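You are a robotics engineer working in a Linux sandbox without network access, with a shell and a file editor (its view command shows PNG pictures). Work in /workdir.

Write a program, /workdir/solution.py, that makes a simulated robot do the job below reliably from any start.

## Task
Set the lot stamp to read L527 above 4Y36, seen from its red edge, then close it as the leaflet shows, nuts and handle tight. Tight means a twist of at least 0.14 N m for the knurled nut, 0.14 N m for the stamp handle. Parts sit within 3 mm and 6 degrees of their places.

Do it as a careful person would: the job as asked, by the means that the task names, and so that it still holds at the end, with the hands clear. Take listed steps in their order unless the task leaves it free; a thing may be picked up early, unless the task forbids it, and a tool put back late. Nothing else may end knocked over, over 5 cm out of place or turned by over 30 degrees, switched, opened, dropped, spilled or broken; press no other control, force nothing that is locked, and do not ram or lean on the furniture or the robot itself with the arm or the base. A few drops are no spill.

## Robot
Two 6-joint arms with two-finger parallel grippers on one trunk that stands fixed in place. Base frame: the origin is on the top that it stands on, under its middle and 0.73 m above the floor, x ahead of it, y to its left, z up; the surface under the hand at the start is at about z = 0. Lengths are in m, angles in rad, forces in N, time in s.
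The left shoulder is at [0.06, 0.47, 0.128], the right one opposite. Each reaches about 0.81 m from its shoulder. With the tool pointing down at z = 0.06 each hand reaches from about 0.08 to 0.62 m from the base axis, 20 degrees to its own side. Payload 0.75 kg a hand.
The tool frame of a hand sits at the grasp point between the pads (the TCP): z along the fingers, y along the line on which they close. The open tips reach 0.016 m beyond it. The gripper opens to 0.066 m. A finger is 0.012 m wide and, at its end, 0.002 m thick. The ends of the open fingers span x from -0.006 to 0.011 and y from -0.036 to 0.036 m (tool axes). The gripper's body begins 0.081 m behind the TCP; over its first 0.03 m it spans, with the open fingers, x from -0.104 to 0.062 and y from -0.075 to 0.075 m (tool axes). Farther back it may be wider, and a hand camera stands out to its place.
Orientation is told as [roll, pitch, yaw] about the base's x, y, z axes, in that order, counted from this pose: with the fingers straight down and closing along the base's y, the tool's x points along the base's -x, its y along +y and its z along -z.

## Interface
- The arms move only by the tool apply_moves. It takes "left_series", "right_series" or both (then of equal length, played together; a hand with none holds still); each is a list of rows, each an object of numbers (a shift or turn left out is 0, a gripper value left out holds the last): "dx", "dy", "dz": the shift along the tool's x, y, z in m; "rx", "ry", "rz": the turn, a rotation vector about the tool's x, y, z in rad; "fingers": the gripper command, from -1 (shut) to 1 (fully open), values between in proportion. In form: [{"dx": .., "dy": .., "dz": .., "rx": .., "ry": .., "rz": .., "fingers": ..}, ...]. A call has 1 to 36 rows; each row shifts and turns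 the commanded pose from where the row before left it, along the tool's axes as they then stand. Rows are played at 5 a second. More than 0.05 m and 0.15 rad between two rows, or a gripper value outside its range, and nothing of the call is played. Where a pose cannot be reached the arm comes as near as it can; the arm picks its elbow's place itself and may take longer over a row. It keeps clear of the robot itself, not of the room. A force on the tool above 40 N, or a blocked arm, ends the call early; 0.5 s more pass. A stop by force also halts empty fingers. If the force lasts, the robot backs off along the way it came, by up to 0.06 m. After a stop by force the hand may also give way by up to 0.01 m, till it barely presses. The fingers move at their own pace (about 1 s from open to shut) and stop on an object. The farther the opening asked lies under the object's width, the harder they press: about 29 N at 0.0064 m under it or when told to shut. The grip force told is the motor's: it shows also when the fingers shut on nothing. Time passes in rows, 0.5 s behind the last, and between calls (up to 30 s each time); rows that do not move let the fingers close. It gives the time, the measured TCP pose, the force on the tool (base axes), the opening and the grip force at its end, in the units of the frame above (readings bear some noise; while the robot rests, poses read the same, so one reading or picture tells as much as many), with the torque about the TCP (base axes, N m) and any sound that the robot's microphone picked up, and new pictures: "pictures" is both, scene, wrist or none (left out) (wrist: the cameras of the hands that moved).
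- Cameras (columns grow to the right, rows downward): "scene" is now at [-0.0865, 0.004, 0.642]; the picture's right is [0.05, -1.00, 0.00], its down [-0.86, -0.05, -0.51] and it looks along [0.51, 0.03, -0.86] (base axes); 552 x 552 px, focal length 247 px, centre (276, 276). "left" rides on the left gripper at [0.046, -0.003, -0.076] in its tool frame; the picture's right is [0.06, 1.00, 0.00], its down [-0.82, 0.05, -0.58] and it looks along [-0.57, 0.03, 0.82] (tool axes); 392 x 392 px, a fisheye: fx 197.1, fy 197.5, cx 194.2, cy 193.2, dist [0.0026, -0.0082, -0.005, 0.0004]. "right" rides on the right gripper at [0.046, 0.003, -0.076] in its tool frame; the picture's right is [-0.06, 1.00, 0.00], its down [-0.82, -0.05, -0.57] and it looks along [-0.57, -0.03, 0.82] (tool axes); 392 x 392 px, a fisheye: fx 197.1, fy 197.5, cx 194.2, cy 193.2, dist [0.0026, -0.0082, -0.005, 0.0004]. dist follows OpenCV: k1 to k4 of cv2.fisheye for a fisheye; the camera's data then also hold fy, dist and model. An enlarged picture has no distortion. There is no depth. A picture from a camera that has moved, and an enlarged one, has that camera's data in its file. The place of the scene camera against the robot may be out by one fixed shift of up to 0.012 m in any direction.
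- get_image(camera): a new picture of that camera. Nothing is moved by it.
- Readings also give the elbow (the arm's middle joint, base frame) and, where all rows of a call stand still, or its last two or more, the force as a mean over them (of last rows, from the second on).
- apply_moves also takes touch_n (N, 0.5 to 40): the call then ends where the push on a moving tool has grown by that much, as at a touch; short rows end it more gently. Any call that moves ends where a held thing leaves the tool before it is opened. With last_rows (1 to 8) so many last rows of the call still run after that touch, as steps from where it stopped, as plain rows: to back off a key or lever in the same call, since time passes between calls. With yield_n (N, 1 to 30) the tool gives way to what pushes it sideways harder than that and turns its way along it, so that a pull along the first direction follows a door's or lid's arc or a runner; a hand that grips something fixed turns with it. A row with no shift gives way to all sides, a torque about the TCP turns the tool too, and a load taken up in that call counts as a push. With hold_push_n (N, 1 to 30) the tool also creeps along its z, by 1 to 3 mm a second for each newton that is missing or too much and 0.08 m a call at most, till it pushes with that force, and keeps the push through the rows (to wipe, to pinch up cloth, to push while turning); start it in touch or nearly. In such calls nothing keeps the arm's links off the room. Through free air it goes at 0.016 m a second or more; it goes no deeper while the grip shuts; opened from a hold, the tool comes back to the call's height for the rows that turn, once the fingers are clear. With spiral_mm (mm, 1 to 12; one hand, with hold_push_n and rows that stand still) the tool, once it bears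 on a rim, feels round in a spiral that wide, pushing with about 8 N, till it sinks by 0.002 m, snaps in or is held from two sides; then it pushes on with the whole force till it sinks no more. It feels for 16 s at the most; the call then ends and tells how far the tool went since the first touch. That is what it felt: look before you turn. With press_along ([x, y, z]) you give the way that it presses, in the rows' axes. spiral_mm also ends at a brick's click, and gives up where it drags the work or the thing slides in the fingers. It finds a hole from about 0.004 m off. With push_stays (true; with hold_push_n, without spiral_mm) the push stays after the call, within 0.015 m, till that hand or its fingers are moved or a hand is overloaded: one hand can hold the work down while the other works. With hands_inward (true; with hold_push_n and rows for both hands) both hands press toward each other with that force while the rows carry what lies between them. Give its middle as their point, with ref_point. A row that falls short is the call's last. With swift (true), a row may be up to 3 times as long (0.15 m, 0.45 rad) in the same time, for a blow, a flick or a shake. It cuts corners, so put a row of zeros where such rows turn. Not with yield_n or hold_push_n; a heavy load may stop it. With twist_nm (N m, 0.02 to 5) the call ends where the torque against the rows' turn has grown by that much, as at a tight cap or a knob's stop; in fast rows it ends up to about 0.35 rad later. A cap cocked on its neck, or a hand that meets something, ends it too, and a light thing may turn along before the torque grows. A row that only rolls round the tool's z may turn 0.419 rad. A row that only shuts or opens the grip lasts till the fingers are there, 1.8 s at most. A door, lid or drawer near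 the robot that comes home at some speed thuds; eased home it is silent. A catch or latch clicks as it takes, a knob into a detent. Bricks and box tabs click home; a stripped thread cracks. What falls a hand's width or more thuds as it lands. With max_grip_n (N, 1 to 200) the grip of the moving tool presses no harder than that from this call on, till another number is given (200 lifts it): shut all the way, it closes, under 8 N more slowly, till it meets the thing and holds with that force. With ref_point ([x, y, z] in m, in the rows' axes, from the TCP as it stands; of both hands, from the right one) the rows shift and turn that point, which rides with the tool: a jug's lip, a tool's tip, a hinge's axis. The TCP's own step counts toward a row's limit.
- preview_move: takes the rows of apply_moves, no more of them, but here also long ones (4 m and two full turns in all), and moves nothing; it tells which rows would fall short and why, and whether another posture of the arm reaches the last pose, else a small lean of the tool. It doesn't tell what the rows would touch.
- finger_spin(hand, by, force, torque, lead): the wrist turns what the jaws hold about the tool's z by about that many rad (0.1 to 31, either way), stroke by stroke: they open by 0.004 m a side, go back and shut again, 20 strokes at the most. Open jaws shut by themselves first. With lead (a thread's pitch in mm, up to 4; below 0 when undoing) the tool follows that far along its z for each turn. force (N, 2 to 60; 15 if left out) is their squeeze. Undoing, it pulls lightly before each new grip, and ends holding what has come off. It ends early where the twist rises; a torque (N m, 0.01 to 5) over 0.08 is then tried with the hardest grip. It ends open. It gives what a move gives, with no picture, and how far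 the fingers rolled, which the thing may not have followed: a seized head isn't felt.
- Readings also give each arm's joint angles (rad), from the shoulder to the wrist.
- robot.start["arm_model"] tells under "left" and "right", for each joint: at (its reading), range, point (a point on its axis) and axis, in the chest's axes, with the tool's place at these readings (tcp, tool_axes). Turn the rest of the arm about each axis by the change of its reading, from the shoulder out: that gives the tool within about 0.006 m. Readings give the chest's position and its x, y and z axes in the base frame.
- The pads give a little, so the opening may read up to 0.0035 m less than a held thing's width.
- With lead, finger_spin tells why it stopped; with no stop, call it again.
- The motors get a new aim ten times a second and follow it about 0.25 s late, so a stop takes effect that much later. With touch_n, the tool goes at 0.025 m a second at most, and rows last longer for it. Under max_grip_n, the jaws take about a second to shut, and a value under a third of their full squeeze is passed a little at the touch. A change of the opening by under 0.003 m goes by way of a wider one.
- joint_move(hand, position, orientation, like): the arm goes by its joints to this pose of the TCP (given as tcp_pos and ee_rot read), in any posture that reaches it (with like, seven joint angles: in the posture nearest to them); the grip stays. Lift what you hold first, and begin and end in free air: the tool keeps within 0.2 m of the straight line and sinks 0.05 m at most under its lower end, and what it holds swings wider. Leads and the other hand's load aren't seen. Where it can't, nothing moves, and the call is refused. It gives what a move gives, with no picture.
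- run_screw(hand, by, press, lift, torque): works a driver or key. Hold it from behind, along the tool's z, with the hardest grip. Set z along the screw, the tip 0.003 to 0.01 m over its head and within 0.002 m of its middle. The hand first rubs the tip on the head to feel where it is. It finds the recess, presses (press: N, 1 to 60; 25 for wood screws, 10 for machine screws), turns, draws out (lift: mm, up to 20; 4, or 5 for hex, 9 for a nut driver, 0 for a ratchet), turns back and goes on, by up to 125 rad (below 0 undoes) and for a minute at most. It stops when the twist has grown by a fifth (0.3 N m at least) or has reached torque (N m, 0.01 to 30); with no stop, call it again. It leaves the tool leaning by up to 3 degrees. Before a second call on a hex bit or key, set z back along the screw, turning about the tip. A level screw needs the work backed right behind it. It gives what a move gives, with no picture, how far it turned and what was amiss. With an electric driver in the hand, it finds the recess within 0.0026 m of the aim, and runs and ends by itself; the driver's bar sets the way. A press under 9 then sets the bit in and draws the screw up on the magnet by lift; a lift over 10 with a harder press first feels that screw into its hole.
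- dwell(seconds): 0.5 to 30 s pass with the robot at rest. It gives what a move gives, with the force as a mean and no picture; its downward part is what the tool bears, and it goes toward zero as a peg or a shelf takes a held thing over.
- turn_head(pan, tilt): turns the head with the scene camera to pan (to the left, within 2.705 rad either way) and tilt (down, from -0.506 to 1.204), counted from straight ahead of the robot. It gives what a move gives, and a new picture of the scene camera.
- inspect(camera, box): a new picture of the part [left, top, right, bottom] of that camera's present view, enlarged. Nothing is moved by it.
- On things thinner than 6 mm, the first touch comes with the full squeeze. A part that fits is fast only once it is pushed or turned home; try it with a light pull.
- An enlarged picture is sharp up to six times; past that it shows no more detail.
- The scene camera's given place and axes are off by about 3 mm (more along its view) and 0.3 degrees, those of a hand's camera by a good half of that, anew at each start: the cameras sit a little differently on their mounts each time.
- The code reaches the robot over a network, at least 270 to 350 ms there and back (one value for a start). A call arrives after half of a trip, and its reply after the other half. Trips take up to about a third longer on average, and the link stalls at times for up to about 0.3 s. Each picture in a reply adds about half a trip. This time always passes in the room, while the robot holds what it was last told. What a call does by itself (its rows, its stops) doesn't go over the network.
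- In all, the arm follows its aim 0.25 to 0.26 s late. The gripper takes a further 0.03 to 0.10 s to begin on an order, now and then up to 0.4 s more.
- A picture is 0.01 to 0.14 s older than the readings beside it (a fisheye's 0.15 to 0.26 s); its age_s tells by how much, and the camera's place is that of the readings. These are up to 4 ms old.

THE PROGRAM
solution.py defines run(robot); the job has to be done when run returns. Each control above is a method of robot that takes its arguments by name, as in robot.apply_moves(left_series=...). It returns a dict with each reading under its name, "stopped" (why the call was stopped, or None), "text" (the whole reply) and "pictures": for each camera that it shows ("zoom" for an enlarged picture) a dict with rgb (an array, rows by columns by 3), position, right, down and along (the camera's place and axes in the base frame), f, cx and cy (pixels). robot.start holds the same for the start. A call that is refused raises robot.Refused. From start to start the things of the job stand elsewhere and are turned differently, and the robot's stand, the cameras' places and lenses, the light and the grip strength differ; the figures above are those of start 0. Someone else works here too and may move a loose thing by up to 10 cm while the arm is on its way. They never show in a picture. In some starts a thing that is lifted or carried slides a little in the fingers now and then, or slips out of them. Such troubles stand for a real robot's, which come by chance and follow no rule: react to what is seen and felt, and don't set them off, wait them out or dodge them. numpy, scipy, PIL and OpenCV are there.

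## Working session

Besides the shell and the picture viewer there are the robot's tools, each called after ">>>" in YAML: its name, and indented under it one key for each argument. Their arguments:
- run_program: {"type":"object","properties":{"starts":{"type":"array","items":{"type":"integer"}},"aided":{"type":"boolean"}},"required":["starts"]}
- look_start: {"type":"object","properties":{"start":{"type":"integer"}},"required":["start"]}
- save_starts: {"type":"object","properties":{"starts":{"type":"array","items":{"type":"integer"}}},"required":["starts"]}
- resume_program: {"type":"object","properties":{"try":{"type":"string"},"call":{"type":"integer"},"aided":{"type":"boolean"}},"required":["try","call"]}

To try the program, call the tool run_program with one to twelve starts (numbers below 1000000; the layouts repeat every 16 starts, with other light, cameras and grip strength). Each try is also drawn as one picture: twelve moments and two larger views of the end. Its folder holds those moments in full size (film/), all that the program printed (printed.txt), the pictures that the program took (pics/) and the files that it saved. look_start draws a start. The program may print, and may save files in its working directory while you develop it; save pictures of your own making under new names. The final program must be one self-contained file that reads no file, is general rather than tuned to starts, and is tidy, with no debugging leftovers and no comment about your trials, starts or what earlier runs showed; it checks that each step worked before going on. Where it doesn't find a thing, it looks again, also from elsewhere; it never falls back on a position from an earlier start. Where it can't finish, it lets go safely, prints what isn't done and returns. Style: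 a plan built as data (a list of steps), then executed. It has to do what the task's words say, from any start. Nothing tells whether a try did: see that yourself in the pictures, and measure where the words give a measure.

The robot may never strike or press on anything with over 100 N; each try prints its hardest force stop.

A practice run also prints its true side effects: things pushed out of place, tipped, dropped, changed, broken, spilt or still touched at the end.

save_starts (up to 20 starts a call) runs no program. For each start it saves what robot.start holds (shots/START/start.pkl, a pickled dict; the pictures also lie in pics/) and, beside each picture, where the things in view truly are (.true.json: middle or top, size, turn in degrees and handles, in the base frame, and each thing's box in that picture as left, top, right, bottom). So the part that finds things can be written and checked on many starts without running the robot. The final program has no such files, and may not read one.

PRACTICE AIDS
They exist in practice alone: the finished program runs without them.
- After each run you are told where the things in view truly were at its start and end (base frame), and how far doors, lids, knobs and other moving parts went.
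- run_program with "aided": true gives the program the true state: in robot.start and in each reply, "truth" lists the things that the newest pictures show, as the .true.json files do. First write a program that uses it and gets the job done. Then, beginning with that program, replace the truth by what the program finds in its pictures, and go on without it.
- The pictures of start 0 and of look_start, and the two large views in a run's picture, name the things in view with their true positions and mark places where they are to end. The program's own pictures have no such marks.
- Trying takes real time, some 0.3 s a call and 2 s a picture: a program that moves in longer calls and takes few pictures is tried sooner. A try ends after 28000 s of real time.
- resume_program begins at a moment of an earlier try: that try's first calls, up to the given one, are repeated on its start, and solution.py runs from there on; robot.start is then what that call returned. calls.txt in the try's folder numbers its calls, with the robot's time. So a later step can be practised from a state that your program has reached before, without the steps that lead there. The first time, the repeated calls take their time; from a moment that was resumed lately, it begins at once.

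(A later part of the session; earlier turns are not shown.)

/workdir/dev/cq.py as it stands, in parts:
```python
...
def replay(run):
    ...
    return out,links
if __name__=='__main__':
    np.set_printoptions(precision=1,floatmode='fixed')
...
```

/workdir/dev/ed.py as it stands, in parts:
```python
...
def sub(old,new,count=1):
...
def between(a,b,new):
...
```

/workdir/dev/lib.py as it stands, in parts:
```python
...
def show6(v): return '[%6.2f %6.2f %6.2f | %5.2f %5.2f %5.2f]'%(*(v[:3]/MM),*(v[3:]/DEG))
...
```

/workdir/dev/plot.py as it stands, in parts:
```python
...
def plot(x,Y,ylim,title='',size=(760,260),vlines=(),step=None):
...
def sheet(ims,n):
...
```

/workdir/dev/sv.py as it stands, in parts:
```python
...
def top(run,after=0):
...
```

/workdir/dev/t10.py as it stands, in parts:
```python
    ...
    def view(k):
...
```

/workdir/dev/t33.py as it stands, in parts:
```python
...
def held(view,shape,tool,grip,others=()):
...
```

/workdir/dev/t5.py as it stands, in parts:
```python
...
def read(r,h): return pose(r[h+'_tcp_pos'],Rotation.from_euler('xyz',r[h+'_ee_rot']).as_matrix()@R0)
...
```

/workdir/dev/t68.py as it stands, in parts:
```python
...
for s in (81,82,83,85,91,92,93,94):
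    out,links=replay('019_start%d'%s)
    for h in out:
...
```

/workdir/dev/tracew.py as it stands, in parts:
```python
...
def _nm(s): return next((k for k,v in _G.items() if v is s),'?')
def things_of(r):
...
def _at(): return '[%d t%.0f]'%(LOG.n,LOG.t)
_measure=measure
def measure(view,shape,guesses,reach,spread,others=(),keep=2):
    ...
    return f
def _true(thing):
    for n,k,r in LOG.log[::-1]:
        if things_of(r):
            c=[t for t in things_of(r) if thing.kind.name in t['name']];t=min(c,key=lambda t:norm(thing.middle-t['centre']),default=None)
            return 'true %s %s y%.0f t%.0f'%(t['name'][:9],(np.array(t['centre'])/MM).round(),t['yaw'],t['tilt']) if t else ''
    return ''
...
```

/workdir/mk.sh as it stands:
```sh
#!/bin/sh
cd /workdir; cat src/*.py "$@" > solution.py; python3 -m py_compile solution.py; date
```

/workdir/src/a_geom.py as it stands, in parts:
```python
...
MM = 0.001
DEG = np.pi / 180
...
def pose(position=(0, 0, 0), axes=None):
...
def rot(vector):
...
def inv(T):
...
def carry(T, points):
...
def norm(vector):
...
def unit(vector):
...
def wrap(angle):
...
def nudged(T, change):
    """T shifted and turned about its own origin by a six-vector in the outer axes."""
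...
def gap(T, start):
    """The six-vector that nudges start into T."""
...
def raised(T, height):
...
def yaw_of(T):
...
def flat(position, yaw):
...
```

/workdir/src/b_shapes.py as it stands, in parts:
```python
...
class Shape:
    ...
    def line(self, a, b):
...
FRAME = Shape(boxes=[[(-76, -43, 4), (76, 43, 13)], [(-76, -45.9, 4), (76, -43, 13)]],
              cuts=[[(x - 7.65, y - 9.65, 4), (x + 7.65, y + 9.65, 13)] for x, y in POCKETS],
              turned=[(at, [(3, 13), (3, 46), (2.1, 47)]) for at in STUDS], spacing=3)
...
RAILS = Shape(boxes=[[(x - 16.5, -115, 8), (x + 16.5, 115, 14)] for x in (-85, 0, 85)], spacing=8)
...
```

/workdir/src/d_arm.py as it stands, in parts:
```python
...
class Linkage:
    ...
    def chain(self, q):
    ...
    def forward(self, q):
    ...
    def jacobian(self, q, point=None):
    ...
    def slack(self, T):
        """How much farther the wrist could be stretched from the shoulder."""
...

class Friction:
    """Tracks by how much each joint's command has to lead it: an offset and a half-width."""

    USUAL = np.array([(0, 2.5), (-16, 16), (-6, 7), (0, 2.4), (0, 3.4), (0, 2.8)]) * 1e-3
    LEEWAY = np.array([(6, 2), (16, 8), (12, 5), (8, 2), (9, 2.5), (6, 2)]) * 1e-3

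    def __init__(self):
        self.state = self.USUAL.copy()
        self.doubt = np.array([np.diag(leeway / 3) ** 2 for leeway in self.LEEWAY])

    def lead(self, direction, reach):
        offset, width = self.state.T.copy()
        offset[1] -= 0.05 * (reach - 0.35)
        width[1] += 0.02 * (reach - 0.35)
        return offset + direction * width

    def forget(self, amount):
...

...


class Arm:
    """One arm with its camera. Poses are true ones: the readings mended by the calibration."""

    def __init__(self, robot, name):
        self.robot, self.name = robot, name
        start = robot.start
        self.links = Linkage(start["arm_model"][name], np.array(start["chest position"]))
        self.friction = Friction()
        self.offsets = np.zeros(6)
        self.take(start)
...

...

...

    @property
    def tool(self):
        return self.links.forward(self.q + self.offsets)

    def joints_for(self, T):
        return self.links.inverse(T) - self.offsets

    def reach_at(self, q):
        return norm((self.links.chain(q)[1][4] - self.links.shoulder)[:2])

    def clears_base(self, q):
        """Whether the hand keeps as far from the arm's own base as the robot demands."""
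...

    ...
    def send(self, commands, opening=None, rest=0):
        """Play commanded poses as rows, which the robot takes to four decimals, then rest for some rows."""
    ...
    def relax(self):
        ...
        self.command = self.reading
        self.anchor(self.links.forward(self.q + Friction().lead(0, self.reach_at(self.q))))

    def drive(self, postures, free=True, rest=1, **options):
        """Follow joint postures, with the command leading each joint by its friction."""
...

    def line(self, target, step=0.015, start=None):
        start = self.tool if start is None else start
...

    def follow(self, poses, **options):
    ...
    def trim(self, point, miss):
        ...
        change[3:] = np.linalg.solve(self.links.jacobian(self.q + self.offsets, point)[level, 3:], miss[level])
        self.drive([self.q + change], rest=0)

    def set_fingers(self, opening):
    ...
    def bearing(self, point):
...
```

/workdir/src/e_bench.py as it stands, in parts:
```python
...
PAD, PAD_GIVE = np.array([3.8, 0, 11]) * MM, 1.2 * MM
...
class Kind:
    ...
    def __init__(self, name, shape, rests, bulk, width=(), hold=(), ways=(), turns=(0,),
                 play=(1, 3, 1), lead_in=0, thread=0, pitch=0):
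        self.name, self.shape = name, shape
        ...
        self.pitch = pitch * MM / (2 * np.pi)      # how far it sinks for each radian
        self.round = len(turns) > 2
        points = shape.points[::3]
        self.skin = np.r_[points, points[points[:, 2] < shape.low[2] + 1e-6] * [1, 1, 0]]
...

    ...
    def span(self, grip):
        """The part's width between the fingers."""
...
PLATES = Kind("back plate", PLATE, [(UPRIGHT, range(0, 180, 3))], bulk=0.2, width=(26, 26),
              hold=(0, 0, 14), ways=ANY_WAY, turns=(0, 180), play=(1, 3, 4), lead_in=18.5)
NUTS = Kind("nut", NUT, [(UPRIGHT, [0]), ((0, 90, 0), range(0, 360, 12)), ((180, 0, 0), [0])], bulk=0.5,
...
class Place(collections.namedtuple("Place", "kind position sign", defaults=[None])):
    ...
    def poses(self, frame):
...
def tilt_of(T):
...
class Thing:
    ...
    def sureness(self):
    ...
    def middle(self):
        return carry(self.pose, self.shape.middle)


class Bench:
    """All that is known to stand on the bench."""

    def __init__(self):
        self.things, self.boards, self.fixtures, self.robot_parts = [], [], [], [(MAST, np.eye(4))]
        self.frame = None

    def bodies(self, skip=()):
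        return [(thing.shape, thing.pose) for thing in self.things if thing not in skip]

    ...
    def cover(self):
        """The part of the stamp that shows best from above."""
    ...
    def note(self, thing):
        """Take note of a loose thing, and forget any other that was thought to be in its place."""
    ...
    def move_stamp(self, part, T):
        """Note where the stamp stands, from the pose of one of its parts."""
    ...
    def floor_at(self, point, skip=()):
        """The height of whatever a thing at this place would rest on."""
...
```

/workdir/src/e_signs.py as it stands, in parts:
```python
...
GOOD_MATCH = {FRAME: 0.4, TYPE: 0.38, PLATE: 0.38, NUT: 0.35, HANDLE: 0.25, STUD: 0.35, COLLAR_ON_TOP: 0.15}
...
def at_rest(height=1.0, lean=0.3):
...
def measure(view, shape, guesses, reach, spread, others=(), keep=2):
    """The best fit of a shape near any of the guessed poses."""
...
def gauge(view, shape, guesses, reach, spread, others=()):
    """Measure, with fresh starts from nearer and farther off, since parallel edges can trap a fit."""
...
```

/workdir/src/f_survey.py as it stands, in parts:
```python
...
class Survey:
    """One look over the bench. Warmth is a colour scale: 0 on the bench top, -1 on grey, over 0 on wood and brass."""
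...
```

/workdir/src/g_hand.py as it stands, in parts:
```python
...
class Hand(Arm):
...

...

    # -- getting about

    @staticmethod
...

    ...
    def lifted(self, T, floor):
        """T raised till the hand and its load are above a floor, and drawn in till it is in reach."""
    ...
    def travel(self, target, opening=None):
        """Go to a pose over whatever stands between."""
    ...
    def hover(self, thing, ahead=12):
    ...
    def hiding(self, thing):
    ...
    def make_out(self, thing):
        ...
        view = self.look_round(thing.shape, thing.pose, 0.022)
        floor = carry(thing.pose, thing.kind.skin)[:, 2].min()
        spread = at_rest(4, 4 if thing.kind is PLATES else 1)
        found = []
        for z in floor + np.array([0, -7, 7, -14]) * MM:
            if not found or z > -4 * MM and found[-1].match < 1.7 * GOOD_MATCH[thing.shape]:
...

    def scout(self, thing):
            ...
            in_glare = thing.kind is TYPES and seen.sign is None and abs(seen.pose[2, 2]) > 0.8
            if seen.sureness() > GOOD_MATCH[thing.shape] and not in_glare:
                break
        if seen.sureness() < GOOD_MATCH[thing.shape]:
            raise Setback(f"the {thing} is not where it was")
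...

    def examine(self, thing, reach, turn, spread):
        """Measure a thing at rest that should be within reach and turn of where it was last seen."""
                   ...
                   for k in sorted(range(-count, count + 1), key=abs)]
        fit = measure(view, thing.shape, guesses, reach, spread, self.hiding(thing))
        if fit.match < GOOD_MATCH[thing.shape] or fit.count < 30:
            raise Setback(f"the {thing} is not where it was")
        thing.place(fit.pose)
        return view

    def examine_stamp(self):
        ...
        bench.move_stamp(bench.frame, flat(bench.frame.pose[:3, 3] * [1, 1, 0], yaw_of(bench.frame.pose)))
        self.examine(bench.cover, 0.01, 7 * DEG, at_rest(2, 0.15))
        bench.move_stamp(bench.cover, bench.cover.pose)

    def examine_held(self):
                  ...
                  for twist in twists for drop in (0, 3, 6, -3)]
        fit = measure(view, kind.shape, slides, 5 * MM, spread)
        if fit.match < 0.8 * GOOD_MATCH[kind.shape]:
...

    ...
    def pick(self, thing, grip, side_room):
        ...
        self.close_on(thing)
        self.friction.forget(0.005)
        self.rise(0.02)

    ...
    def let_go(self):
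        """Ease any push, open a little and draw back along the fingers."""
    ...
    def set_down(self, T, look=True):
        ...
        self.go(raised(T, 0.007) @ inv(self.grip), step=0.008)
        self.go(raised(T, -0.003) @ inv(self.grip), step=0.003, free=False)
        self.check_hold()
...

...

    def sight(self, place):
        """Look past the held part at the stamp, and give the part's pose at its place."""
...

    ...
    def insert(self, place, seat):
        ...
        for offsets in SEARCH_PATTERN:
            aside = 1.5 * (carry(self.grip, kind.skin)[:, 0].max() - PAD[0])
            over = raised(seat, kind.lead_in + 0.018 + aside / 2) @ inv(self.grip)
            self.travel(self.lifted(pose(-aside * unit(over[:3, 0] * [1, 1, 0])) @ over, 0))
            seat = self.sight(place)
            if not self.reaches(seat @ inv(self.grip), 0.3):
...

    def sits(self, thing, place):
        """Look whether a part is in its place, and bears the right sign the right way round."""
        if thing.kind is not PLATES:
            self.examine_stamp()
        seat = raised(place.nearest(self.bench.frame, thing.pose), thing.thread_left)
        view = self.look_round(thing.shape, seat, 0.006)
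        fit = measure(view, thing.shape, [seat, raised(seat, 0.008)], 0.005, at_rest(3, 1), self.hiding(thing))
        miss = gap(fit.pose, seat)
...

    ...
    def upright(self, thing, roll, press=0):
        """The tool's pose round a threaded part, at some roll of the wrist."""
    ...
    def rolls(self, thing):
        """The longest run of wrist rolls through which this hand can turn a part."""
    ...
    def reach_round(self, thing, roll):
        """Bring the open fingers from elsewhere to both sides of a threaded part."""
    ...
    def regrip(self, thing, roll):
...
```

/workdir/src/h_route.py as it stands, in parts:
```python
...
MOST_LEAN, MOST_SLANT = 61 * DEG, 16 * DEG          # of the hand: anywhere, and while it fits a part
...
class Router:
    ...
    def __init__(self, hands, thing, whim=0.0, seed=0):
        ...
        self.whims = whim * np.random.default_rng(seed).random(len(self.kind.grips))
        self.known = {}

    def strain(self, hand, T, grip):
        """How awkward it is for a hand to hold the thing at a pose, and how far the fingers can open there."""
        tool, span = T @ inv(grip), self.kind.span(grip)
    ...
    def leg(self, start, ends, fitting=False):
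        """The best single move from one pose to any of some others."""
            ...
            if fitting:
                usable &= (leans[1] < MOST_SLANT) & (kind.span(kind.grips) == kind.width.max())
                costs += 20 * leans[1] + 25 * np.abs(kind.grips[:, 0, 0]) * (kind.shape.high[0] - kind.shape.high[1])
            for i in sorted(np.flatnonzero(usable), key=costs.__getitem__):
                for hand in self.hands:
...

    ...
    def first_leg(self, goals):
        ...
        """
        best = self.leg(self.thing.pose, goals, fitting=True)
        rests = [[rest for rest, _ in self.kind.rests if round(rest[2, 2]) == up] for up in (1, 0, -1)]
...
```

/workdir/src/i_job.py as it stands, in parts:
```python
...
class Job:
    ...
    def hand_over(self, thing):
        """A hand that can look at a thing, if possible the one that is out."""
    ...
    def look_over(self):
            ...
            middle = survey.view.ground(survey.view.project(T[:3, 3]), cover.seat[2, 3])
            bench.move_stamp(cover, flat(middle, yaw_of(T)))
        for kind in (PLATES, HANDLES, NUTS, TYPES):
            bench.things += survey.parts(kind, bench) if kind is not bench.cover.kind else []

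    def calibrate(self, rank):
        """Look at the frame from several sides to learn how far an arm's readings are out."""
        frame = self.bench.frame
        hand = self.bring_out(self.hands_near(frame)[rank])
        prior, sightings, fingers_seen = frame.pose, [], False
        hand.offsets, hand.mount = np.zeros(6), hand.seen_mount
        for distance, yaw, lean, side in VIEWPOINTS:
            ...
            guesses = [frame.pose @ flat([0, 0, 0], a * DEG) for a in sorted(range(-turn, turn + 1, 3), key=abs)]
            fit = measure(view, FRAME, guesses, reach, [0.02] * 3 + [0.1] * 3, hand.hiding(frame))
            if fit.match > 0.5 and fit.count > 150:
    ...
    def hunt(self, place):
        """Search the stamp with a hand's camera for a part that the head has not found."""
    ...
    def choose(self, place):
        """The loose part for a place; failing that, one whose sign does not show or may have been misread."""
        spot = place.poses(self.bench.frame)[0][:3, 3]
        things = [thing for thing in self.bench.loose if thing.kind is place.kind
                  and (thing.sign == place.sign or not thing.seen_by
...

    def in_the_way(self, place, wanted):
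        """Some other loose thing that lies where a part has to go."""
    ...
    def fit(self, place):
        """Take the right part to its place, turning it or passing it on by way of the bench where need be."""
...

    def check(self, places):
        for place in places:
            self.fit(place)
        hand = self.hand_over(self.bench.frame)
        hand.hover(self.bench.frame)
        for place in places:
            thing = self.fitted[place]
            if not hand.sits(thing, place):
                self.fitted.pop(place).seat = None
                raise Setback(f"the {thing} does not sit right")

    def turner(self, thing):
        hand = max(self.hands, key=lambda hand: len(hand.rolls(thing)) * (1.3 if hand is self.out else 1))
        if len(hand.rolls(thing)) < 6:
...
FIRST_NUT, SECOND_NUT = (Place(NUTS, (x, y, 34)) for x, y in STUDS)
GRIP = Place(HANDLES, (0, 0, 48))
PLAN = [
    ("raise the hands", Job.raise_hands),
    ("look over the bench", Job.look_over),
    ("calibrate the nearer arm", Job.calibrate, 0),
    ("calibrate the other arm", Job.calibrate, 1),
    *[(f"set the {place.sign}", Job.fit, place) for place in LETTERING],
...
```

```bash
cd /workdir/dev; cat > t69.py <<'E'
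from cq import *
np.set_printoptions(precision=1,floatmode='fixed')
S=[]
for s in (81,82,83,85,91,92,93,94):
    out,links=replay('019_start%d'%s)
    for h in out:
        lk=links[h]
        for p,e in zip(out[h],out[h][1:]):
            o=e['o'];load='none' if o>0.028 and not .034<o<.037 else 'handle' if o>.034 else 'plate' if o>0.024 else 'small'
            if e['rows'] and (load=='none' or e['T'][2,3]>(0.115 if load=='handle' else 0.08 if load=='plate' else 0.062)):
                P=lk.chain(e['q'])[1];Ji=np.linalg.inv(lk.jacobian(e['q']))
                out_=unit((P[4]-P[1])*[1,1,0]);hand=carry(e['T'],[0,0,-0.1])
                S.append(dict(e,mv=e['q']-p['q'],key=(s,h),load=load,reach=norm((P[4]-P[1])[:2]),fore=(P[4]-P[2])@out_,lev=lk.jacobian(e['q'],hand)[2],sd=norm(Ji*[.8,.8,.8,3.2,3.2,3.2])))
for j in range(6):
    E=[e for e in S if abs(e['mv'][j])>max(12e-3,4e-3*e['sd'][j]) and (e['rows']<10 or j in(0,5))]
    y=np.array([e['c'][j]-e['q'][j] for e in E])*1e3;w=1/np.array([np.hypot(e['sd'][j],1) for e in E]);sg=np.sign([e['mv'][j] for e in E])
    lev=np.array([-e['lev'][j] for e in E])
    A=np.c_[np.ones(len(E)),lev,sg,sg*abs(lev),np.array([[e['load']==k for k in('small','plate','handle')] for e in E])*lev[:,None]]
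    x=np.linalg.lstsq(A*w[:,None],y*w,rcond=1e-4)[0];r=y-A@x;ok=abs(r*w)<3.5
    x=np.linalg.lstsq((A*w[:,None])[ok],(y*w)[ok],rcond=1e-4)[0];r=y-A@x
    print('joint',j,len(E),'out',(~ok).sum(),'off,lev,w,wlev,small,plate,handle',x,'chi %.2f'%np.std((r*w)[ok]),'sd %.1f'%np.median(1/w),'lev %.2f+-%.2f'%(lev.mean(),lev.std()))
    per=[]
    for k in sorted({e['key'] for e in E}):
        m=np.array([e['key']==k for e in E])&ok;per.append(np.linalg.lstsq(np.c_[w,w*sg][m],(r*w)[m],rcond=None)[0])
    print('    per run off',np.array(per)[:,0],'\n    width      ',np.array(per)[:,1])
E
python3 t69.py 2>&1 | grep -v Warn | head -30
```

```text
joint 0 664 out 1 off,lev,w,wlev,small,plate,handle [-0.1  0.0  2.4  0.0  0.0  0.0  0.0] chi 0.77 sd 2.8 lev 0.00+-0.00
    per run off [ 0.9 -0.7 -0.0 -0.4 -0.0 -0.6  0.1 -0.1  0.2 -0.6  0.4  0.4  0.1 -0.7 -0.2  0.2] 
    width       [ 0.4 -0.1 -0.6 -0.0 -0.2  0.5  0.1  0.1 -0.7  0.4  0.3  0.4 -0.2  0.5 -0.5  1.0]
joint 1 495 out 0 off,lev,w,wlev,small,plate,handle [  2.6 -56.4   4.9  31.8  -0.6  -6.3   1.8] chi 0.70 sd 3.6 lev 0.42+-0.10
    per run off [-0.8  0.4 -0.7 -0.7  0.4  0.9  0.7 -0.0  0.0  1.4  1.0 -0.1 -0.7 -0.3 -0.3 -0.6] 
    width       [ 1.3 -1.4  0.0  1.1 -0.8 -0.4  0.2 -0.8  0.9 -2.1 -1.5  1.7 -1.0  0.4 -0.4  0.9]
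joint 2 474 out 0 off,lev,w,wlev,small,plate,handle [  0.5 -24.6   7.1  -0.3  -0.5 -18.4  -1.2] chi 0.71 sd 5.5 lev 0.27+-0.03
    per run off [ 0.5 -0.1  1.3  0.6 -0.8 -0.5  0.1  0.6 -0.4 -0.7 -0.7 -0.2  1.5 -0.2  0.3  0.2] 
    width       [ 0.1  0.6 -0.9 -1.1 -1.2  0.9  0.8  0.5  0.3  0.4  1.0  0.9 -1.6  0.7  0.5 -0.9]
joint 3 48 out 0 off,lev,w,wlev,small,plate,handle [    0.4   -91.9     1.0    40.3 -1800.5    -8.6     0.0] chi 0.56 sd 3.5 lev 0.00+-0.03
    per run off [-1.1 -1.3 -0.1 -0.6  0.4 -0.4  1.2 -1.3  1.0 -0.8  0.5 -0.9 -0.7] 
    width       [ 0.4  1.3 -0.6 -1.5  0.7  0.4 -1.2 -0.4 -0.4 -0.8  1.1 -0.9 -0.7]
joint 4 582 out 0 off,lev,w,wlev,small,plate,handle [  -0.2  -25.1    3.3   11.1  166.4 -629.3   -0.0] chi 0.74 sd 5.4 lev -0.00+-0.01
    per run off [-0.2  0.3 -0.8 -0.4  1.2 -0.6 -0.7 -0.6  0.8  0.6  0.9  0.5 -0.8 -0.5 -0.1 -0.1] 
    width       [ 0.6 -0.2 -0.3 -0.6 -1.0  1.6  1.2 -0.8 -0.2  0.4  0.9 -0.8  1.0  0.5  0.4 -0.1]
joint 5 738 out 0 off,lev,w,wlev,small,plate,handle [-0.3 -0.0  3.1  0.0 -0.0 -0.0  0.0] chi 0.71 sd 4.7 lev -0.00+-0.00
    per run off [ 1.5 -0.4 -0.8 -0.5 -0.0  0.2 -0.6 -0.2 -0.3 -1.2  0.8  0.6  0.7 -0.3 -0.0  0.7] 
    width       [-0.3  0.4 -0.1  1.0  0.6 -1.6  0.6 -0.4  0.4 -0.7  1.3 -0.4 -0.8 -1.1 -1.0  0.2]
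```

```bash
cd /workdir/dev; cat > t70.py <<'E'
from cq import *
np.set_printoptions(precision=2,floatmode='fixed')
def model(lk,q,d):
    lev=-lk.jacobian(q,carry(lk.forward(q),[0,0,-0.1]))[2]
    return (np.array([0,2.6,.5,0,0,0])-np.array([0,56.4,24.6,40,25,0])*lev+d*(np.array([2.4,4.9,7,2.2,3.3,3.1])+np.array([0,31.8,0,0,0,0])*lev))*1e-3
if __name__=='__main__':
  S=[]
  for s in (81,82,83,85,91,92,93,94):
    out,links=replay('019_start%d'%s)
    for h in out:
        lk=links[h]
        for p,e in zip(out[h],out[h][1:]):
            o=e['o'];mv=e['q']-p['q']
            if e['rows'] and o>0.028 and not .034<o<.037 and np.abs(mv[1:3]).min()>10e-3 and e['rows']<10:
                r=e['c']-e['q']-model(lk,e['q'],np.sign(mv));w=carry(e['T'],lk.wrist)
                C=lk.forward(e['c'])
                S.append(np.r_[(lk.jacobian(e['q'],w)@r)[2],C[2,3],e['t'],e['rows'],gap(C,lk.forward(p['c']))[2],s,e['n']])
  S=np.array(S);r=S[:,0]-S[:,0].mean();print(len(S),r.std()*1e3,'hist',np.histogram(r*1e3,np.arange(-2.25,2.3,.5))[0])
  P=1/np.linspace(50,2500,20000);a=np.abs(np.exp(2j*np.pi*S[:,1]/P[:,None])@r)/r.std()/len(r)**.5;i=a.argsort()[::-1][:3];print(P[i]*1e3,a[i])
  for lo,hi in((0,8),(8,15),(15,30),(30,60),(60,300)):
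    m=(abs(S[:,4])*1e3>lo)&(abs(S[:,4])*1e3<hi);print(lo,m.sum(),r[m].std()*1e3)
E
python3 t70.py 2>&1 | grep -v Warn | head -30
```

```text
493 1.3951029165906441 hist [  4  11  41 107 114 124  64  16   7]
[0.43 0.43 0.43] [2.50 2.49 2.48]
0 25 0.6756795138383852
8 86 0.6373294042183038
15 84 0.7269280806720433
30 285 1.349245510754407
60 13 5.064985763222531
```

```bash
cd /workdir/dev; cat > t71.py <<'E'
from cq import *
from t70 import model
from plot import *
S=[];U=[]
for s in (81,82,83,85,91,92,93,94):
    out,links=replay('019_start%d'%s)
    for h in out:
        lk=links[h];ref=None
        for p,e in zip(out[h],out[h][1:]):
            if e['rows']==1 and abs(e['o']-p['o'])<1e-3 and np.abs(e['c']-p['c']).max()>1e-6 and ref is not None:
                d=gap(lk.forward(e['c']),lk.forward(ref));m=gap(e['T'],p['T']);big=norm(m[3:])>1.8e-3
                S.append((norm(d[:3])*1e3,norm(d[3:])*1e3,big))
                U.append(np.r_[e['c']-p['q']-model(lk,p['q'],0),e['q']-p['q'],lk.slack(e['T'])]*1e3)
                if big:ref=e['c']
            else: ref=e['c']
S=np.array(S);S=S[S[:,0]<3];U=np.array(U)
ims=[plot(S[:,0],np.c_[np.where(S[:,2],99,S[:,1]),np.full(len(S),99),np.where(S[:,2],S[:,1],99)],(0,18),'rot vs pos change; red moved')]
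for j in (3,4,5): m=abs(U[:,j])<14;ims.append(plot(U[m,j],U[m,6+j],(-12,12),'joint %d moved vs push'%j))
sheet(ims,2)
E
python3 t71.py 2>&1 | grep -v Warn | head -30
```

```text
(no output)
```

View /tmp/a.png

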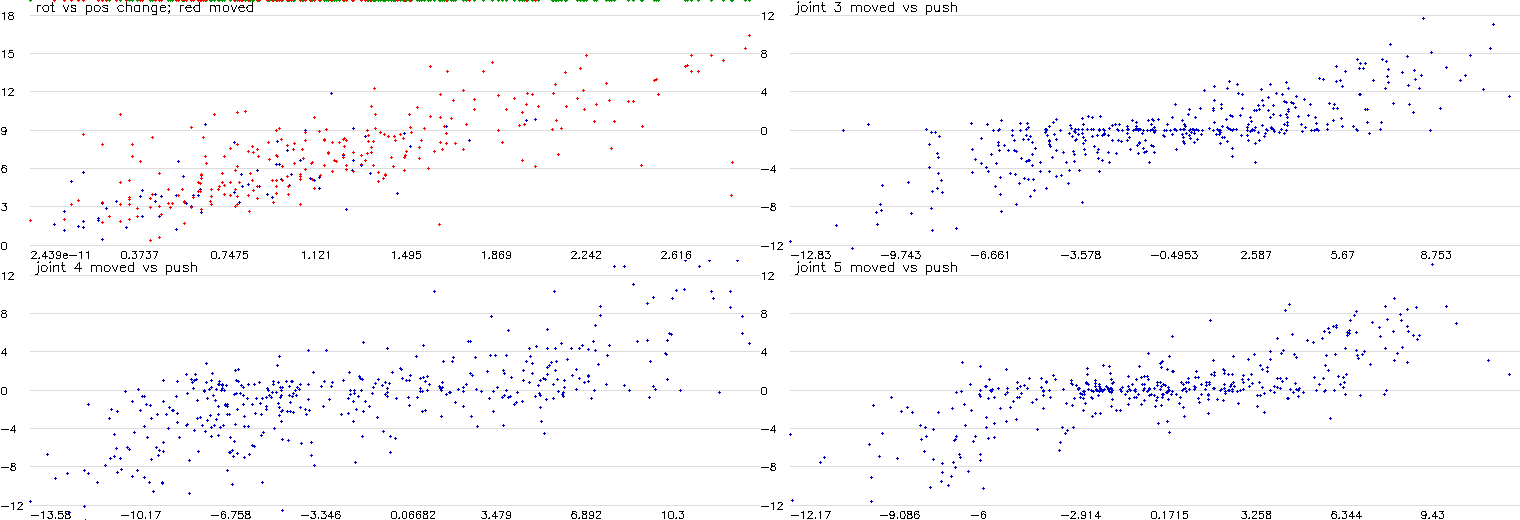

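```bash
cd /workdir/dev; cat > t72.py <<'E'
from cq import *
from t70 import model
np.set_printoptions(precision=1,floatmode='fixed')
S={}
for s in (81,82,83,85,91,92,93,94):
    out,links=replay('019_start%d'%s)
    for h in out:
        lk=links[h]
        for p,e in zip(out[h],out[h][1:]):
            o=e['o'];mv=e['q']-p['q'];load='none' if o>0.028 and not .034<o<.037 else 'handle' if o>.034 else 'plate' if o>0.024 else 'small'
            dz=e['T'][2,3]-p['T'][2,3]
            if 0<e['rows']<10 and abs(dz)>0.014:
                r=e['c']-e['q']-model(lk,e['q'],np.sign(mv));lev=-lk.jacobian(e['q'])[2]
                for j in (1,2):
                    if abs(mv[j])>0.012:S.setdefault((load,j,int(np.sign(mv[j]))),[]).append(r[j]/lev[j]*1e3)
for k in sorted(S):print(k,len(S[k]),'%.1f +- %.1f'%(np.median(S[k]),np.std(S[k])))
E
python3 t72.py 2>&1 | grep -v Warn | head -30
```

```text
('handle', 1, -1) 10 2.8 +- 7.7
('handle', 1, 1) 27 0.2 +- 6.5
('handle', 2, -1) 10 -6.7 +- 10.8
('handle', 2, 1) 29 6.5 +- 17.7
('none', 1, -1) 177 0.0 +- 10.6
('none', 1, 1) 224 -0.4 +- 7.2
('none', 2, -1) 210 0.9 +- 19.7
('none', 2, 1) 188 0.2 +- 19.5
('plate', 1, -1) 44 -13.7 +- 9.9
('plate', 1, 1) 25 -2.4 +- 6.2
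('plate', 2, -1) 49 -10.4 +- 32.2
('plate', 2, 1) 29 -15.5 +- 17.9
('small', 1, -1) 115 -2.5 +- 7.6
('small', 1, 1) 38 -0.7 +- 6.5
('small', 2, -1) 99 -1.8 +- 17.6
('small', 2, 1) 59 1.1 +- 16.7
```

```bash
cd /workdir/dev; cat > e24.py <<'E'
from ed import *
between('class Friction:','class Arm:','')
sub('''    """One arm with its camera. Poses are true ones: the readings mended by the calibration."""

''','''    """One arm with its camera. Poses are true ones: the readings mended by the calibration."""

    SAG = np.array([0, 50.5, 23, 30, 25, 0]) * 1e-3           # of each joint, for a metre of lever
    FRICTION = np.array([2.4, 4.9, 7, 2.2, 3.3, 3.1]) * 1e-3  # by how much it trails its command,
    DRAG = np.array([0, 0.63, 0, 0, 0, 0])                    # and by which share of its sag more
    burden = 0                                                # the sag that a load adds

''')
sub("        self.friction = Friction()\n","")
between('    def reach_at(self, q):','    def clears_base','''    def lead(self, q, direction):
        """By how much the joints' command has to lead them, as they go in some direction."""
        lever = -self.links.jacobian(q, carry(self.links.forward(q), self.links.wrist / 2))[2]
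        sag = (self.SAG + self.burden) * lever
        return direction * (self.FRICTION + self.DRAG * sag) - sag

''')
sub("self.q + Friction().lead(0, self.reach_at(self.q))","self.q + self.lead(self.q, 0)")
between('    def drive(self, postures','    def line(self, target','''    def drive(self, postures, rest=1, opening=None):
        """Follow joint postures; a joint that need not move is left to its friction."""
        last, direction, commands = self.q, np.zeros(6), []
        for q in postures:
            moving = np.abs(q - last) > 0.6e-3
            direction, last = np.where(moving, np.sign(q - last), direction), np.where(moving, q, last)
            commands.append(self.links.forward(last + self.lead(q, direction)))
        self.send(commands, opening, rest)

''')
sub('''        self.drive([self.q + change], rest=0)
''','''        before = self.q
        for share in (0.8, 1.8, 3):                # a joint may stick
            self.drive([before + share * change], rest=0)
            if np.abs(self.q - before)[3:].max() > 1.2e-3:
                break
''')
sub(", free=False","",0)
sub("        self.friction.forget(0.005)\n","")
sub('''    # -- getting about
''','''    @property
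    def burden(self):
        return self.held.kind.burden if self.held else 0

    # -- getting about
''')
sub("thread=0, pitch=0):","thread=0, pitch=0, burden=0):")
sub('''        self.round = len(turns) > 2
''','''        self.burden = burden                       # the sag that it adds to the arm's joints
        self.round = len(turns) > 2
''')
sub("play=(1, 3, 4), lead_in=18.5)","play=(1, 3, 4), lead_in=18.5, burden=0.009)")
# sturdier fits
sub("fit = measure(view, thing.shape, guesses, reach, spread, self.hiding(thing))","fit = gauge(view, thing.shape, guesses, reach, spread, self.hiding(thing))")
sub("fit = measure(view, kind.shape, slides, 5 * MM, spread)","fit = gauge(view, kind.shape, slides, 5 * MM, spread)")
sub("fit = measure(view, thing.shape, [seat, raised(seat, 0.008)]","fit = gauge(view, thing.shape, [seat, raised(seat, 0.008)]")
sub("fit = measure(view, FRAME, guesses, reach, [0.02]","fit = gauge(view, FRAME, guesses, reach, [0.02]")
sub('''        thing.place(fit.pose)
        return view
''','''        thing.place(fit.pose)
        thing.seen_by = self
''')
sub("self.examine(bench.cover, 0.01, 7 * DEG, at_rest(2, 0.15))","self.examine(bench.cover, 0.01 if bench.cover.seen_by else 0.02, 7 * DEG, at_rest(2, 0.15))")
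sub('''            bench.move_stamp(cover, flat(middle, yaw_of(T)))
''','''            bench.move_stamp(cover, flat(middle, yaw_of(T)))
            cover.seen_by = None
''')
sub('''            aside = 1.5 * (carry(self.grip, kind.skin)[:, 0].max() - PAD[0])
            over = raised(seat, kind.lead_in + 0.018 + aside / 2) @ inv(self.grip)
            self.travel(self.lifted(pose(-aside * unit(over[:3, 0] * [1, 1, 0])) @ over, 0))
''','''            self.travel(self.vantage(seat))
''')
sub('''    def sight(self, place):''','''    def vantage(self, seat):
        """The pose from which the camera sees a seat past the held part, leaning out if it is far."""
        kind = self.held.kind
        aside = 1.55 * kind.shape.high[:2].min()
        T = raised(seat, kind.lead_in + 0.018 + aside / 2) @ inv(self.grip)
        T = pose(-aside * unit(T[:3, 0] * [1, 1, 0])) @ T
        for _ in range(8):
            if self.links.slack(T) < 0.004:
                T = nudged(T, np.r_[0, 0, 0, rot(self.bearing(T[:3, 3]) * Z) @ -Y * 3 * DEG])
        return self.lifted(T, 0)

    def sight(self, place):''')
sub('''                usable &= (leans[1] < MOST_SLANT) & (kind.span(kind.grips) == kind.width.max())
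                costs += 20 * leans[1] + 25 * np.abs(kind.grips[:, 0, 0]) * (kind.shape.high[0] - kind.shape.high[1])
''','''                in_view = np.abs(kind.grips[:, 0, 0]) * (kind.shape.high[0] - kind.shape.high[1])
                usable &= (leans[1] < MOST_SLANT) & (kind.span(kind.grips) == kind.width.max()) & (in_view < 0.02)
                costs += 20 * leans[1] + 100 * in_view.clip(0)
''')
sub('''        self.known = {}
''','''        self.known = {}
        sunk = self.bench.floor_at(thing.middle, self.bench.things + [RAILS]) - thing.bottom
        self.start = raised(thing.pose, sunk.clip(0, 6 * MM))  # a sagging arm sees things lower than they lie
''')
sub("self.leg(self.thing.pose,","self.leg(self.start,",2)
sub('''        return carry(self.pose, self.shape.middle)
''','''        return carry(self.pose, self.shape.middle)

    @property
    def bottom(self):
        return carry(self.pose, self.kind.skin)[:, 2].min()
''')
sub('''        floor = carry(thing.pose, thing.kind.skin)[:, 2].min()
''','')
sub("for z in floor + np.array([0, -7, 7, -14]) * MM:","for z in thing.bottom + np.array([0, -7, 7, -14]) * MM:")
sub("seen.sureness() > GOOD_MATCH[thing.shape] and not in_glare","seen.sureness() > 1.2 * GOOD_MATCH[thing.shape] and not in_glare")
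sub("if seen.sureness() < GOOD_MATCH[thing.shape]:","if seen.sureness() < 1.2 * GOOD_MATCH[thing.shape]:")
sub('''        if thing.kind is not PLATES:
            self.examine_stamp()
        seat = raised''','''        seat = raised''')
sub('''        frame = self.bench.frame
        if self.out.sits(thing, place):''','''        frame = self.bench.frame
        if thing.kind is not PLATES:
            self.out.examine_stamp()
        if self.out.sits(thing, place):''')
between('    def check(self, places):','    def turner','''    def check(self, places):
        """Look over some fitted parts, and see again to those that do not sit right."""
        hand = self.hand_over(self.bench.frame)
        hand.hover(self.bench.frame)
        hand.examine_stamp()
        for place, thing in list(self.fitted.items()):
            if place in places and not hand.sits(thing, place):
                del self.fitted[place]
                thing.seat = thing.seen_by = None
        for place in places:
            self.fit(place)

''')
E
python3 e24.py; cd ..; ./mk.sh; grep -n 'free' src/*.py | grep -v survey | head; sed -n 1,60p dev/kin.py | cut -c1-170; cat dev/sv.py | cut -c1-200 | head -30
```

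```text
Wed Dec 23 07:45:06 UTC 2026
src/g_hand.py:88:        raise Setback(f"the {self.name} hand found no free way")
src/g_hand.py:98:        """The first free pose for looking down at a point; yaws and lean count from the arm's bearing."""
src/h_route.py:11:    """Finds how to take a thing to its place, if need be by way of a free spot on the bench."""
src/h_route.py:77:        """The first move on the best way to any of the goals; with none, the best move to a free spot.
src/i_job.py:34:    def free_hand(self):
src/i_job.py:47:        self.free_hand()
src/i_job.py:248:    for tidy in [job.free_hand] * bool(undone) + [hand.park for hand in job.hands]:
import sys,time
import lib,sv
from sv import *
SRC={**{int(r.split('start')[1])%16:r for r in RUNS},**{s:f'005_start{s}' for s in (1,3,5,13)}}
try: SRC.update(json.load(open('/workdir/dev/more.json')))
except Exception: pass
class Kin:
    class Refused(Exception):pass
    def __init__(s):
        s.start=log('015_start32')[0][2];s.r=dict(s.start,stopped=None,text="");s.t=0;s.n=0;s.p=0
        s.A={n:Arm(s,n) for n in('left','right')}
    def put(s,n):
        A=s.A[n];T=A.links.forward(A.q);s.r=dict(s.r);s.r[n+'_tcp_pos']=T[:3,3];s.r[n+'_ee_rot']=Rotation.from_matrix(T[:3,:3]@DOWN).as_euler('xyz');s.r[n+'_gripper_width
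    def joint_move(s,hand,position,orientation,like):
        s.n+=1;s.t+=1.1
        A=s.A[hand];A.command=pose(position,Rotation.from_euler('xyz',orientation).as_matrix()@DOWN);return s.put(hand)
    def apply_moves(s,left_series=None,right_series=None,twist_nm=None):
        n='left' if left_series else 'right';A=s.A[n];s.n+=1;s.t+=.9;s.r['stopped']=None;f=sys._getframe(1);thing=None
        while f:
            if f.f_code.co_name in('pick','regrip','stroke'):thing=f.f_locals['thing'];span=f.f_locals.get('span',thing.kind.width[0]);break
            f=f.f_back
        q0=A.q
        for row in left_series or right_series:
            v=np.array([row.get(a,0) for a in ("dx", "dy", "dz", "rx", "ry", "rz")]);s.t+=.2
            if v.any():
                A.command=A.command@nudged(np.eye(4),v);q=A.links.inverse(A.command);r=A.reach_at(q)
                if norm(gap(A.links.forward(q),A.command))>1e-3 or (q<A.links.limits[:,0]).any() or (q>A.links.limits[:,1]).any():print('      LIMIT',q)
                A.q=np.clip(A.q,q-A.friction.lead(np.ones(6),r),q-A.friction.lead(-np.ones(6),r))
            if 'fingers' in row:A.opening=(row['fingers']+1)*.033 if row['fingers']>-1 else span-.0014
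            if twist_nm and thing.thread_left-abs(A.q[5]-q0[5])*thing.kind.pitch<0:s.r['stopped']='torque grew';A.command=A.links.forward(A.q);break
        s.r[n+'_wrist_torque']=[0,0,.33 if thing and f.f_code.co_name=='stroke' and thing.thread_left<-.00005 else 0]
        return s.put(n)
def test(k,verbose):
    r=SRC.get(k) or SRC[str(k)]
    if r.startswith('005'):old(r)
    R=Kin();G=vars(lib);real={n:G[n] for n in('measure','refine','recognise','read_sign')};out=[]
    G['overhead']=lambda robot:top(r)
    class V:
        def __init__(s,h):s.camera=h.tool@h.mount;R.p+=1
        def project(s,p):return p
    Hand.look=lambda h,p,g=0:V(h);Hand.find_fingers=lambda h:True
    J=Job(R)
    def rec(view,kind,p,*a):
        t=min(J.bench.things,key=lambda t:norm(t.middle-p));sg=t.sign
        if kind is TYPES and sg is None and tilt_of(t.pose)<.3:sg=[c for c in 'L5274Y36' if c not in [x.sign for x in J.bench.things]][-1]
        return Thing(kind,t.pose,.9,sg,.9*bool(sg))
    fl=Router.first_leg
    def first_leg(s,goals):
        t=time.time();g=fl(s,goals);ln=lambda T:round(180-tilt_of(T@inv(g.grip))/DEG)
        out.append('%s:%s%s%s%s%s'%(s.thing.sign or s.kind.name[:3],g.hand.name[0].upper(),'' if g.fitting else '>(%.2f %.2f)'%tuple(g.target[:2,3]),'/%d,%d'%(ln(s.thing.
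    Router.first_leg=first_leg
    def cal(h,sightings,prior,spread):h.ns=len(sightings);return prior,0
    Hand.calibrate=cal
    t0=time.time()
    try:
        for i,(title,action,*a) in enumerate(PLAN):
            action(J,*a)
            if verbose:print(title,round(R.t),R.n,R.p,round(time.time()-t0))
            if i==1:
                if os.environ.get('FLIP'):
from lib import *
import time
SIGN=dict(two='2',three='3',four='4',five='5',six='6',seven='7',eight='8',nine='9',l='L',y='Y',m='M')
RUNS=[f'015_start{s}' for s in (32,34,36,38,39,40,41,42,43,47)]
class Replay:
    def __init__(s,run,after=0):
        F=sorted(glob.glob(f'/workdir/runs/{run}/pics/*.png'),key=lambda p:int(os.path.basename(p).split('_')[0]))
        i=[i for i,f in enumerate(F) if 'scene' in f and not os.path.basename(f).startswith('000')][after];s.F=iter(F[i:])
    def turn_head(s,**k):return {'pictures':{'scene':pic(next(s.F))}}
    def inspect(s,**k):return {'pictures':{'zoom':pic(next(s.F))}}
def top(run,after=0):
    c=f'/tmp/top_{run}_{after}.pkl'
    if not os.path.exists(c):
        v=overhead(Replay(run,after));pickle.dump((dict(rgb=v.rgb.clip(0,255).round().astype(np.uint8),f=v.f,cx=v.centre[0]+.5,cy=v.centre[1]+.5),v.camera),open(c,'wb'))
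    return View(*pickle.load(open(c,'rb')))
def alltruth(run):
    out=[]
    for n,k,r in log(run):
        tr=r.get('truth') or [];tr=tr['things'] if isinstance(tr,dict) else tr
        for t in tr:
            if 'centre' in t and not any(o['name']==t['name'] and norm(np.subtract(o['centre'],t['centre']))<.004 for o in out):out.append(t)
    return out
def old(run):
    c=f'/tmp/top_{run}_0.pkl'
    if os.path.exists(c):return
    M=mosaic(pics(run));camera=pose(M["position"], np.stack([-Y, -X, -Z], axis=1));cy,cx=(BENCH_HIGH-camera[:2,3])*OVERHEAD_SCALE;h,w=((BENCH_HIGH-BENCH_LOW)*OVERHEAD_SCALE).astype(int);j=dict(f=camer
    j['rgb']=cv2.warpPerspective(M['rgb'],lens_matrix(j)@camera[:3,:3].T@camera_pose(M)[:3,:3]@np.linalg.inv(lens_matrix(M)),(w,h),flags=cv2.INTER_CUBIC);pickle.dump((j,camera),open(c,'wb'))
```

```bash
cd /workdir/dev; sed -i 's/r=A.reach_at(q)/r=0/; s/q-A.friction.lead(np.ones(6),r),q-A.friction.lead(-np.ones(6),r)/q-A.lead(A.q,np.ones(6)),q-A.lead(A.q,-np.ones(6))/' kin.py; cat > t73.py <<'E'
from sv import *
ims=[]
for a in (0,3):
    v=top('019_start83',a);S=Survey(v,[np.array([.06,.47,.128]),np.array([.06,-.47,.128])],np.zeros(3))
    im=v.rgb.clip(0,255).astype(np.uint8).copy()
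    im[cv2.morphologyEx(np.uint8(S.open),cv2.MORPH_GRADIENT,np.ones((5,5)))>0]=(0,255,0)
    ims.append(cv2.resize(im,None,fx=.29,fy=.29,interpolation=cv2.INTER_AREA))
cv2.imwrite('/tmp/a.png',np.hstack(ims)[...,::-1])
E
python3 t73.py
```

```text
(no output)
```

View /tmp/a.png

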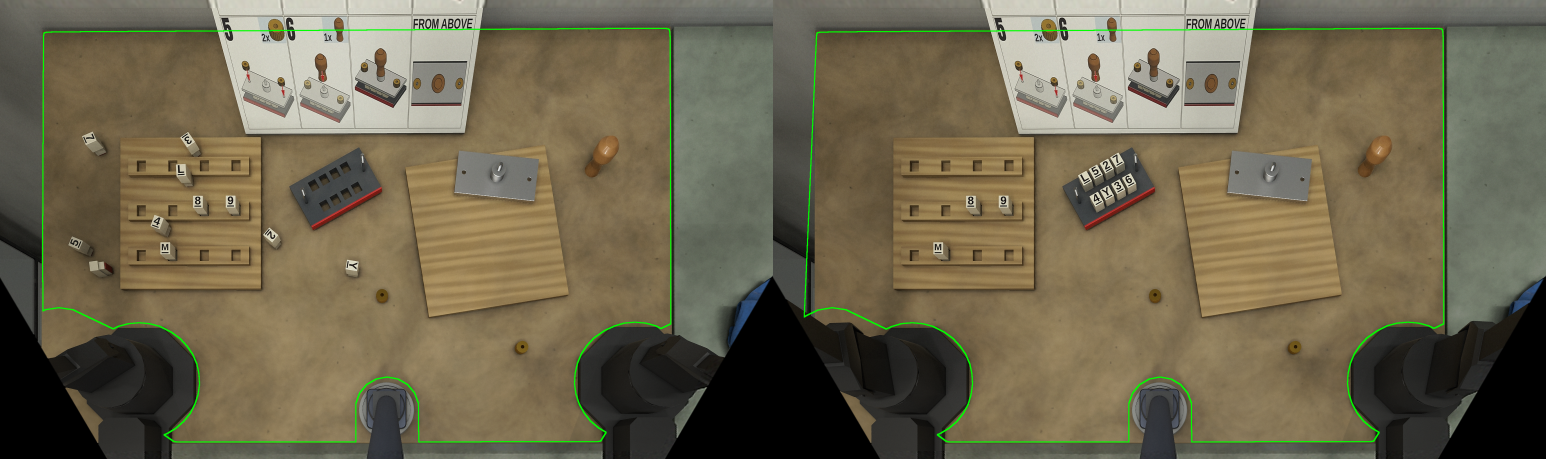

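```bash
cd /workdir/dev; cat > e25.py <<'E'
from ed import *
sub('''        self.frame = None

''','''        self.frame = None
        self.blanks = []                           # where a hand has looked for a thing in vain

''')
sub('''        if seen.sureness() < 1.2 * GOOD_MATCH[thing.shape]:
''','''        if seen.sureness() < 1.2 * GOOD_MATCH[thing.shape]:
            self.bench.blanks.append(thing.middle)
''')
between('''        spot = place.poses(self.bench.frame)[0][:3, 3]
        things = [''','    def in_the_way','''        def rank(thing):
            doubts = sum(norm(blank - thing.middle) < 0.02 for blank in self.bench.blanks)
            return (doubts + 1.5 * (thing.sign != place.sign), thing.legibility,
                    norm(thing.middle - place.poses(self.bench.frame)[0][:3, 3]))

        things = [thing for thing in self.bench.loose if thing.kind is place.kind
                  and (thing.sign == place.sign or not thing.seen_by
                       or thing.sign is None and tilt_of(thing.pose) > 30 * DEG)]
        return min(things, key=rank) if things else self.hunt(place)

''')
E
python3 e25.py
cat > probe.py <<'E'


def _yaw(thing):
    for n,k,r in LOG.log[::-1]:
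        if things_of(r):
            c=[t for t in things_of(r) if thing.kind.name in t['name']];t=min(c,key=lambda t:norm(thing.middle-t['centre']),default=None)
            f=[t for t in things_of(r) if 'back' in t['name']]
            return (t['yaw']-f[0]['yaw']) if t and f else np.nan
def _probe(job,place):
    thing=job.fitted[place];h=job.turner(thing);rolls=h.rolls(thing);r0=rolls[len(rolls)//3]
    h.reach_round(thing,r0);h.regrip(thing,r0);y0=_yaw(thing);out=[];r0=h.roll
    for i in range(1,15):
        h.follow([h.upright(thing,r0+0.012*i,3*MM)],rest=3);d=wrap((y0-_yaw(thing))*DEG)/DEG
        out.append('%.0f:%.1f'%(100*h.twist,d))
        if d>4 or h.twist>0.42:break
    print('   ',_at(),'PROBE',place,' '.join(out));h.let_go()
PLAN+=[('probe %d'%i,_probe,p) for i,p in enumerate((FIRST_NUT,SECOND_NUT,GRIP))]
E
python3 - <<'E'
s=open('/workdir/dev/tracew.py').read()
a=s.index('_measure=measure');b=s.index('def _true(')
s=s[:a]+'''def _logged(fn):
    def new(view,shape,guesses,reach,spread,others=(),**k):
        f=fn(view,shape,guesses,reach,spread,others,**k);by=sys._getframe(1).f_code.co_name
        if len(view.rgb)<600 and by!='gauge':
            if by=='examine':by=sys._getframe(2).f_code.co_name
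            print('   ',_at(),by,_nm(shape),'m%.2f n%d'%(f.match,f.count),show6(gap(f.pose,guesses[0])))
            LOG.note(tag=_nm(shape),cam=view.camera,pose=f.pose,guesses=guesses,reach=reach,spread=spread,others=[(_nm(s),T) for s,T in others],blur=view.blur,clear=zlib.compress(np.packbits(view.clear).tobytes()),match=f.match,by=by)
        return f
    return new
measure,gauge=_logged(measure),_logged(gauge)
'''+s[b:]
open('/workdir/dev/tracew.py','w').write(s)
import json;m=json.load(open('/workdir/dev/more.json'));m['14']='019_start94';json.dump(m,open('/workdir/dev/more.json','w'));print(m)
E
(python3 kin.py 0 1 2 3 4 5 6 7 > /tmp/o1 2>&1 & python3 kin.py 8 9 10 11 12 13 14 15 > /tmp/o2 2>&1; wait; cat /tmp/o1 /tmp/o2 | cut -c1-260)
```

```text
{'12': '018_start76', '14': '019_start94'}
Traceback (most recent call last):
  File "/workdir/dev/kin.py", line 72, in <module>
    for a in sys.argv[1:]:test(int(a),len(sys.argv)==2)
                          ~~~~^^^^^^^^^^^^^^^^^^^^^^^^^
  File "/workdir/dev/kin.py", line 57, in test
    action(J,*a)
    ~~~~~~^^^^^^
  File "/workdir/src/i_job.py", line 95, in calibrate
    fit = gauge(view, FRAME, guesses, reach, [0.02] * 3 + [0.1] * 3, hand.hiding(frame))
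  File "/workdir/src/e_signs.py", line 87, in gauge
    ray = unit(carry(first.pose, shape.middle) - view.eye)
                                                 ^^^^^^^^
AttributeError: 'V' object has no attribute 'eye'
Traceback (most recent call last):
  File "/workdir/dev/kin.py", line 72, in <module>
    for a in sys.argv[1:]:test(int(a),len(sys.argv)==2)
                          ~~~~^^^^^^^^^^^^^^^^^^^^^^^^^
  File "/workdir/dev/kin.py", line 57, in test
    action(J,*a)
    ~~~~~~^^^^^^
  File "/workdir/src/i_job.py", line 95, in calibrate
    fit = gauge(view, FRAME, guesses, reach, [0.02] * 3 + [0.1] * 3, hand.hiding(frame))
  File "/workdir/src/e_signs.py", line 87, in gauge
    ray = unit(carry(first.pose, shape.middle) - view.eye)
                                                 ^^^^^^^^
AttributeError: 'V' object has no attribute 'eye'
```

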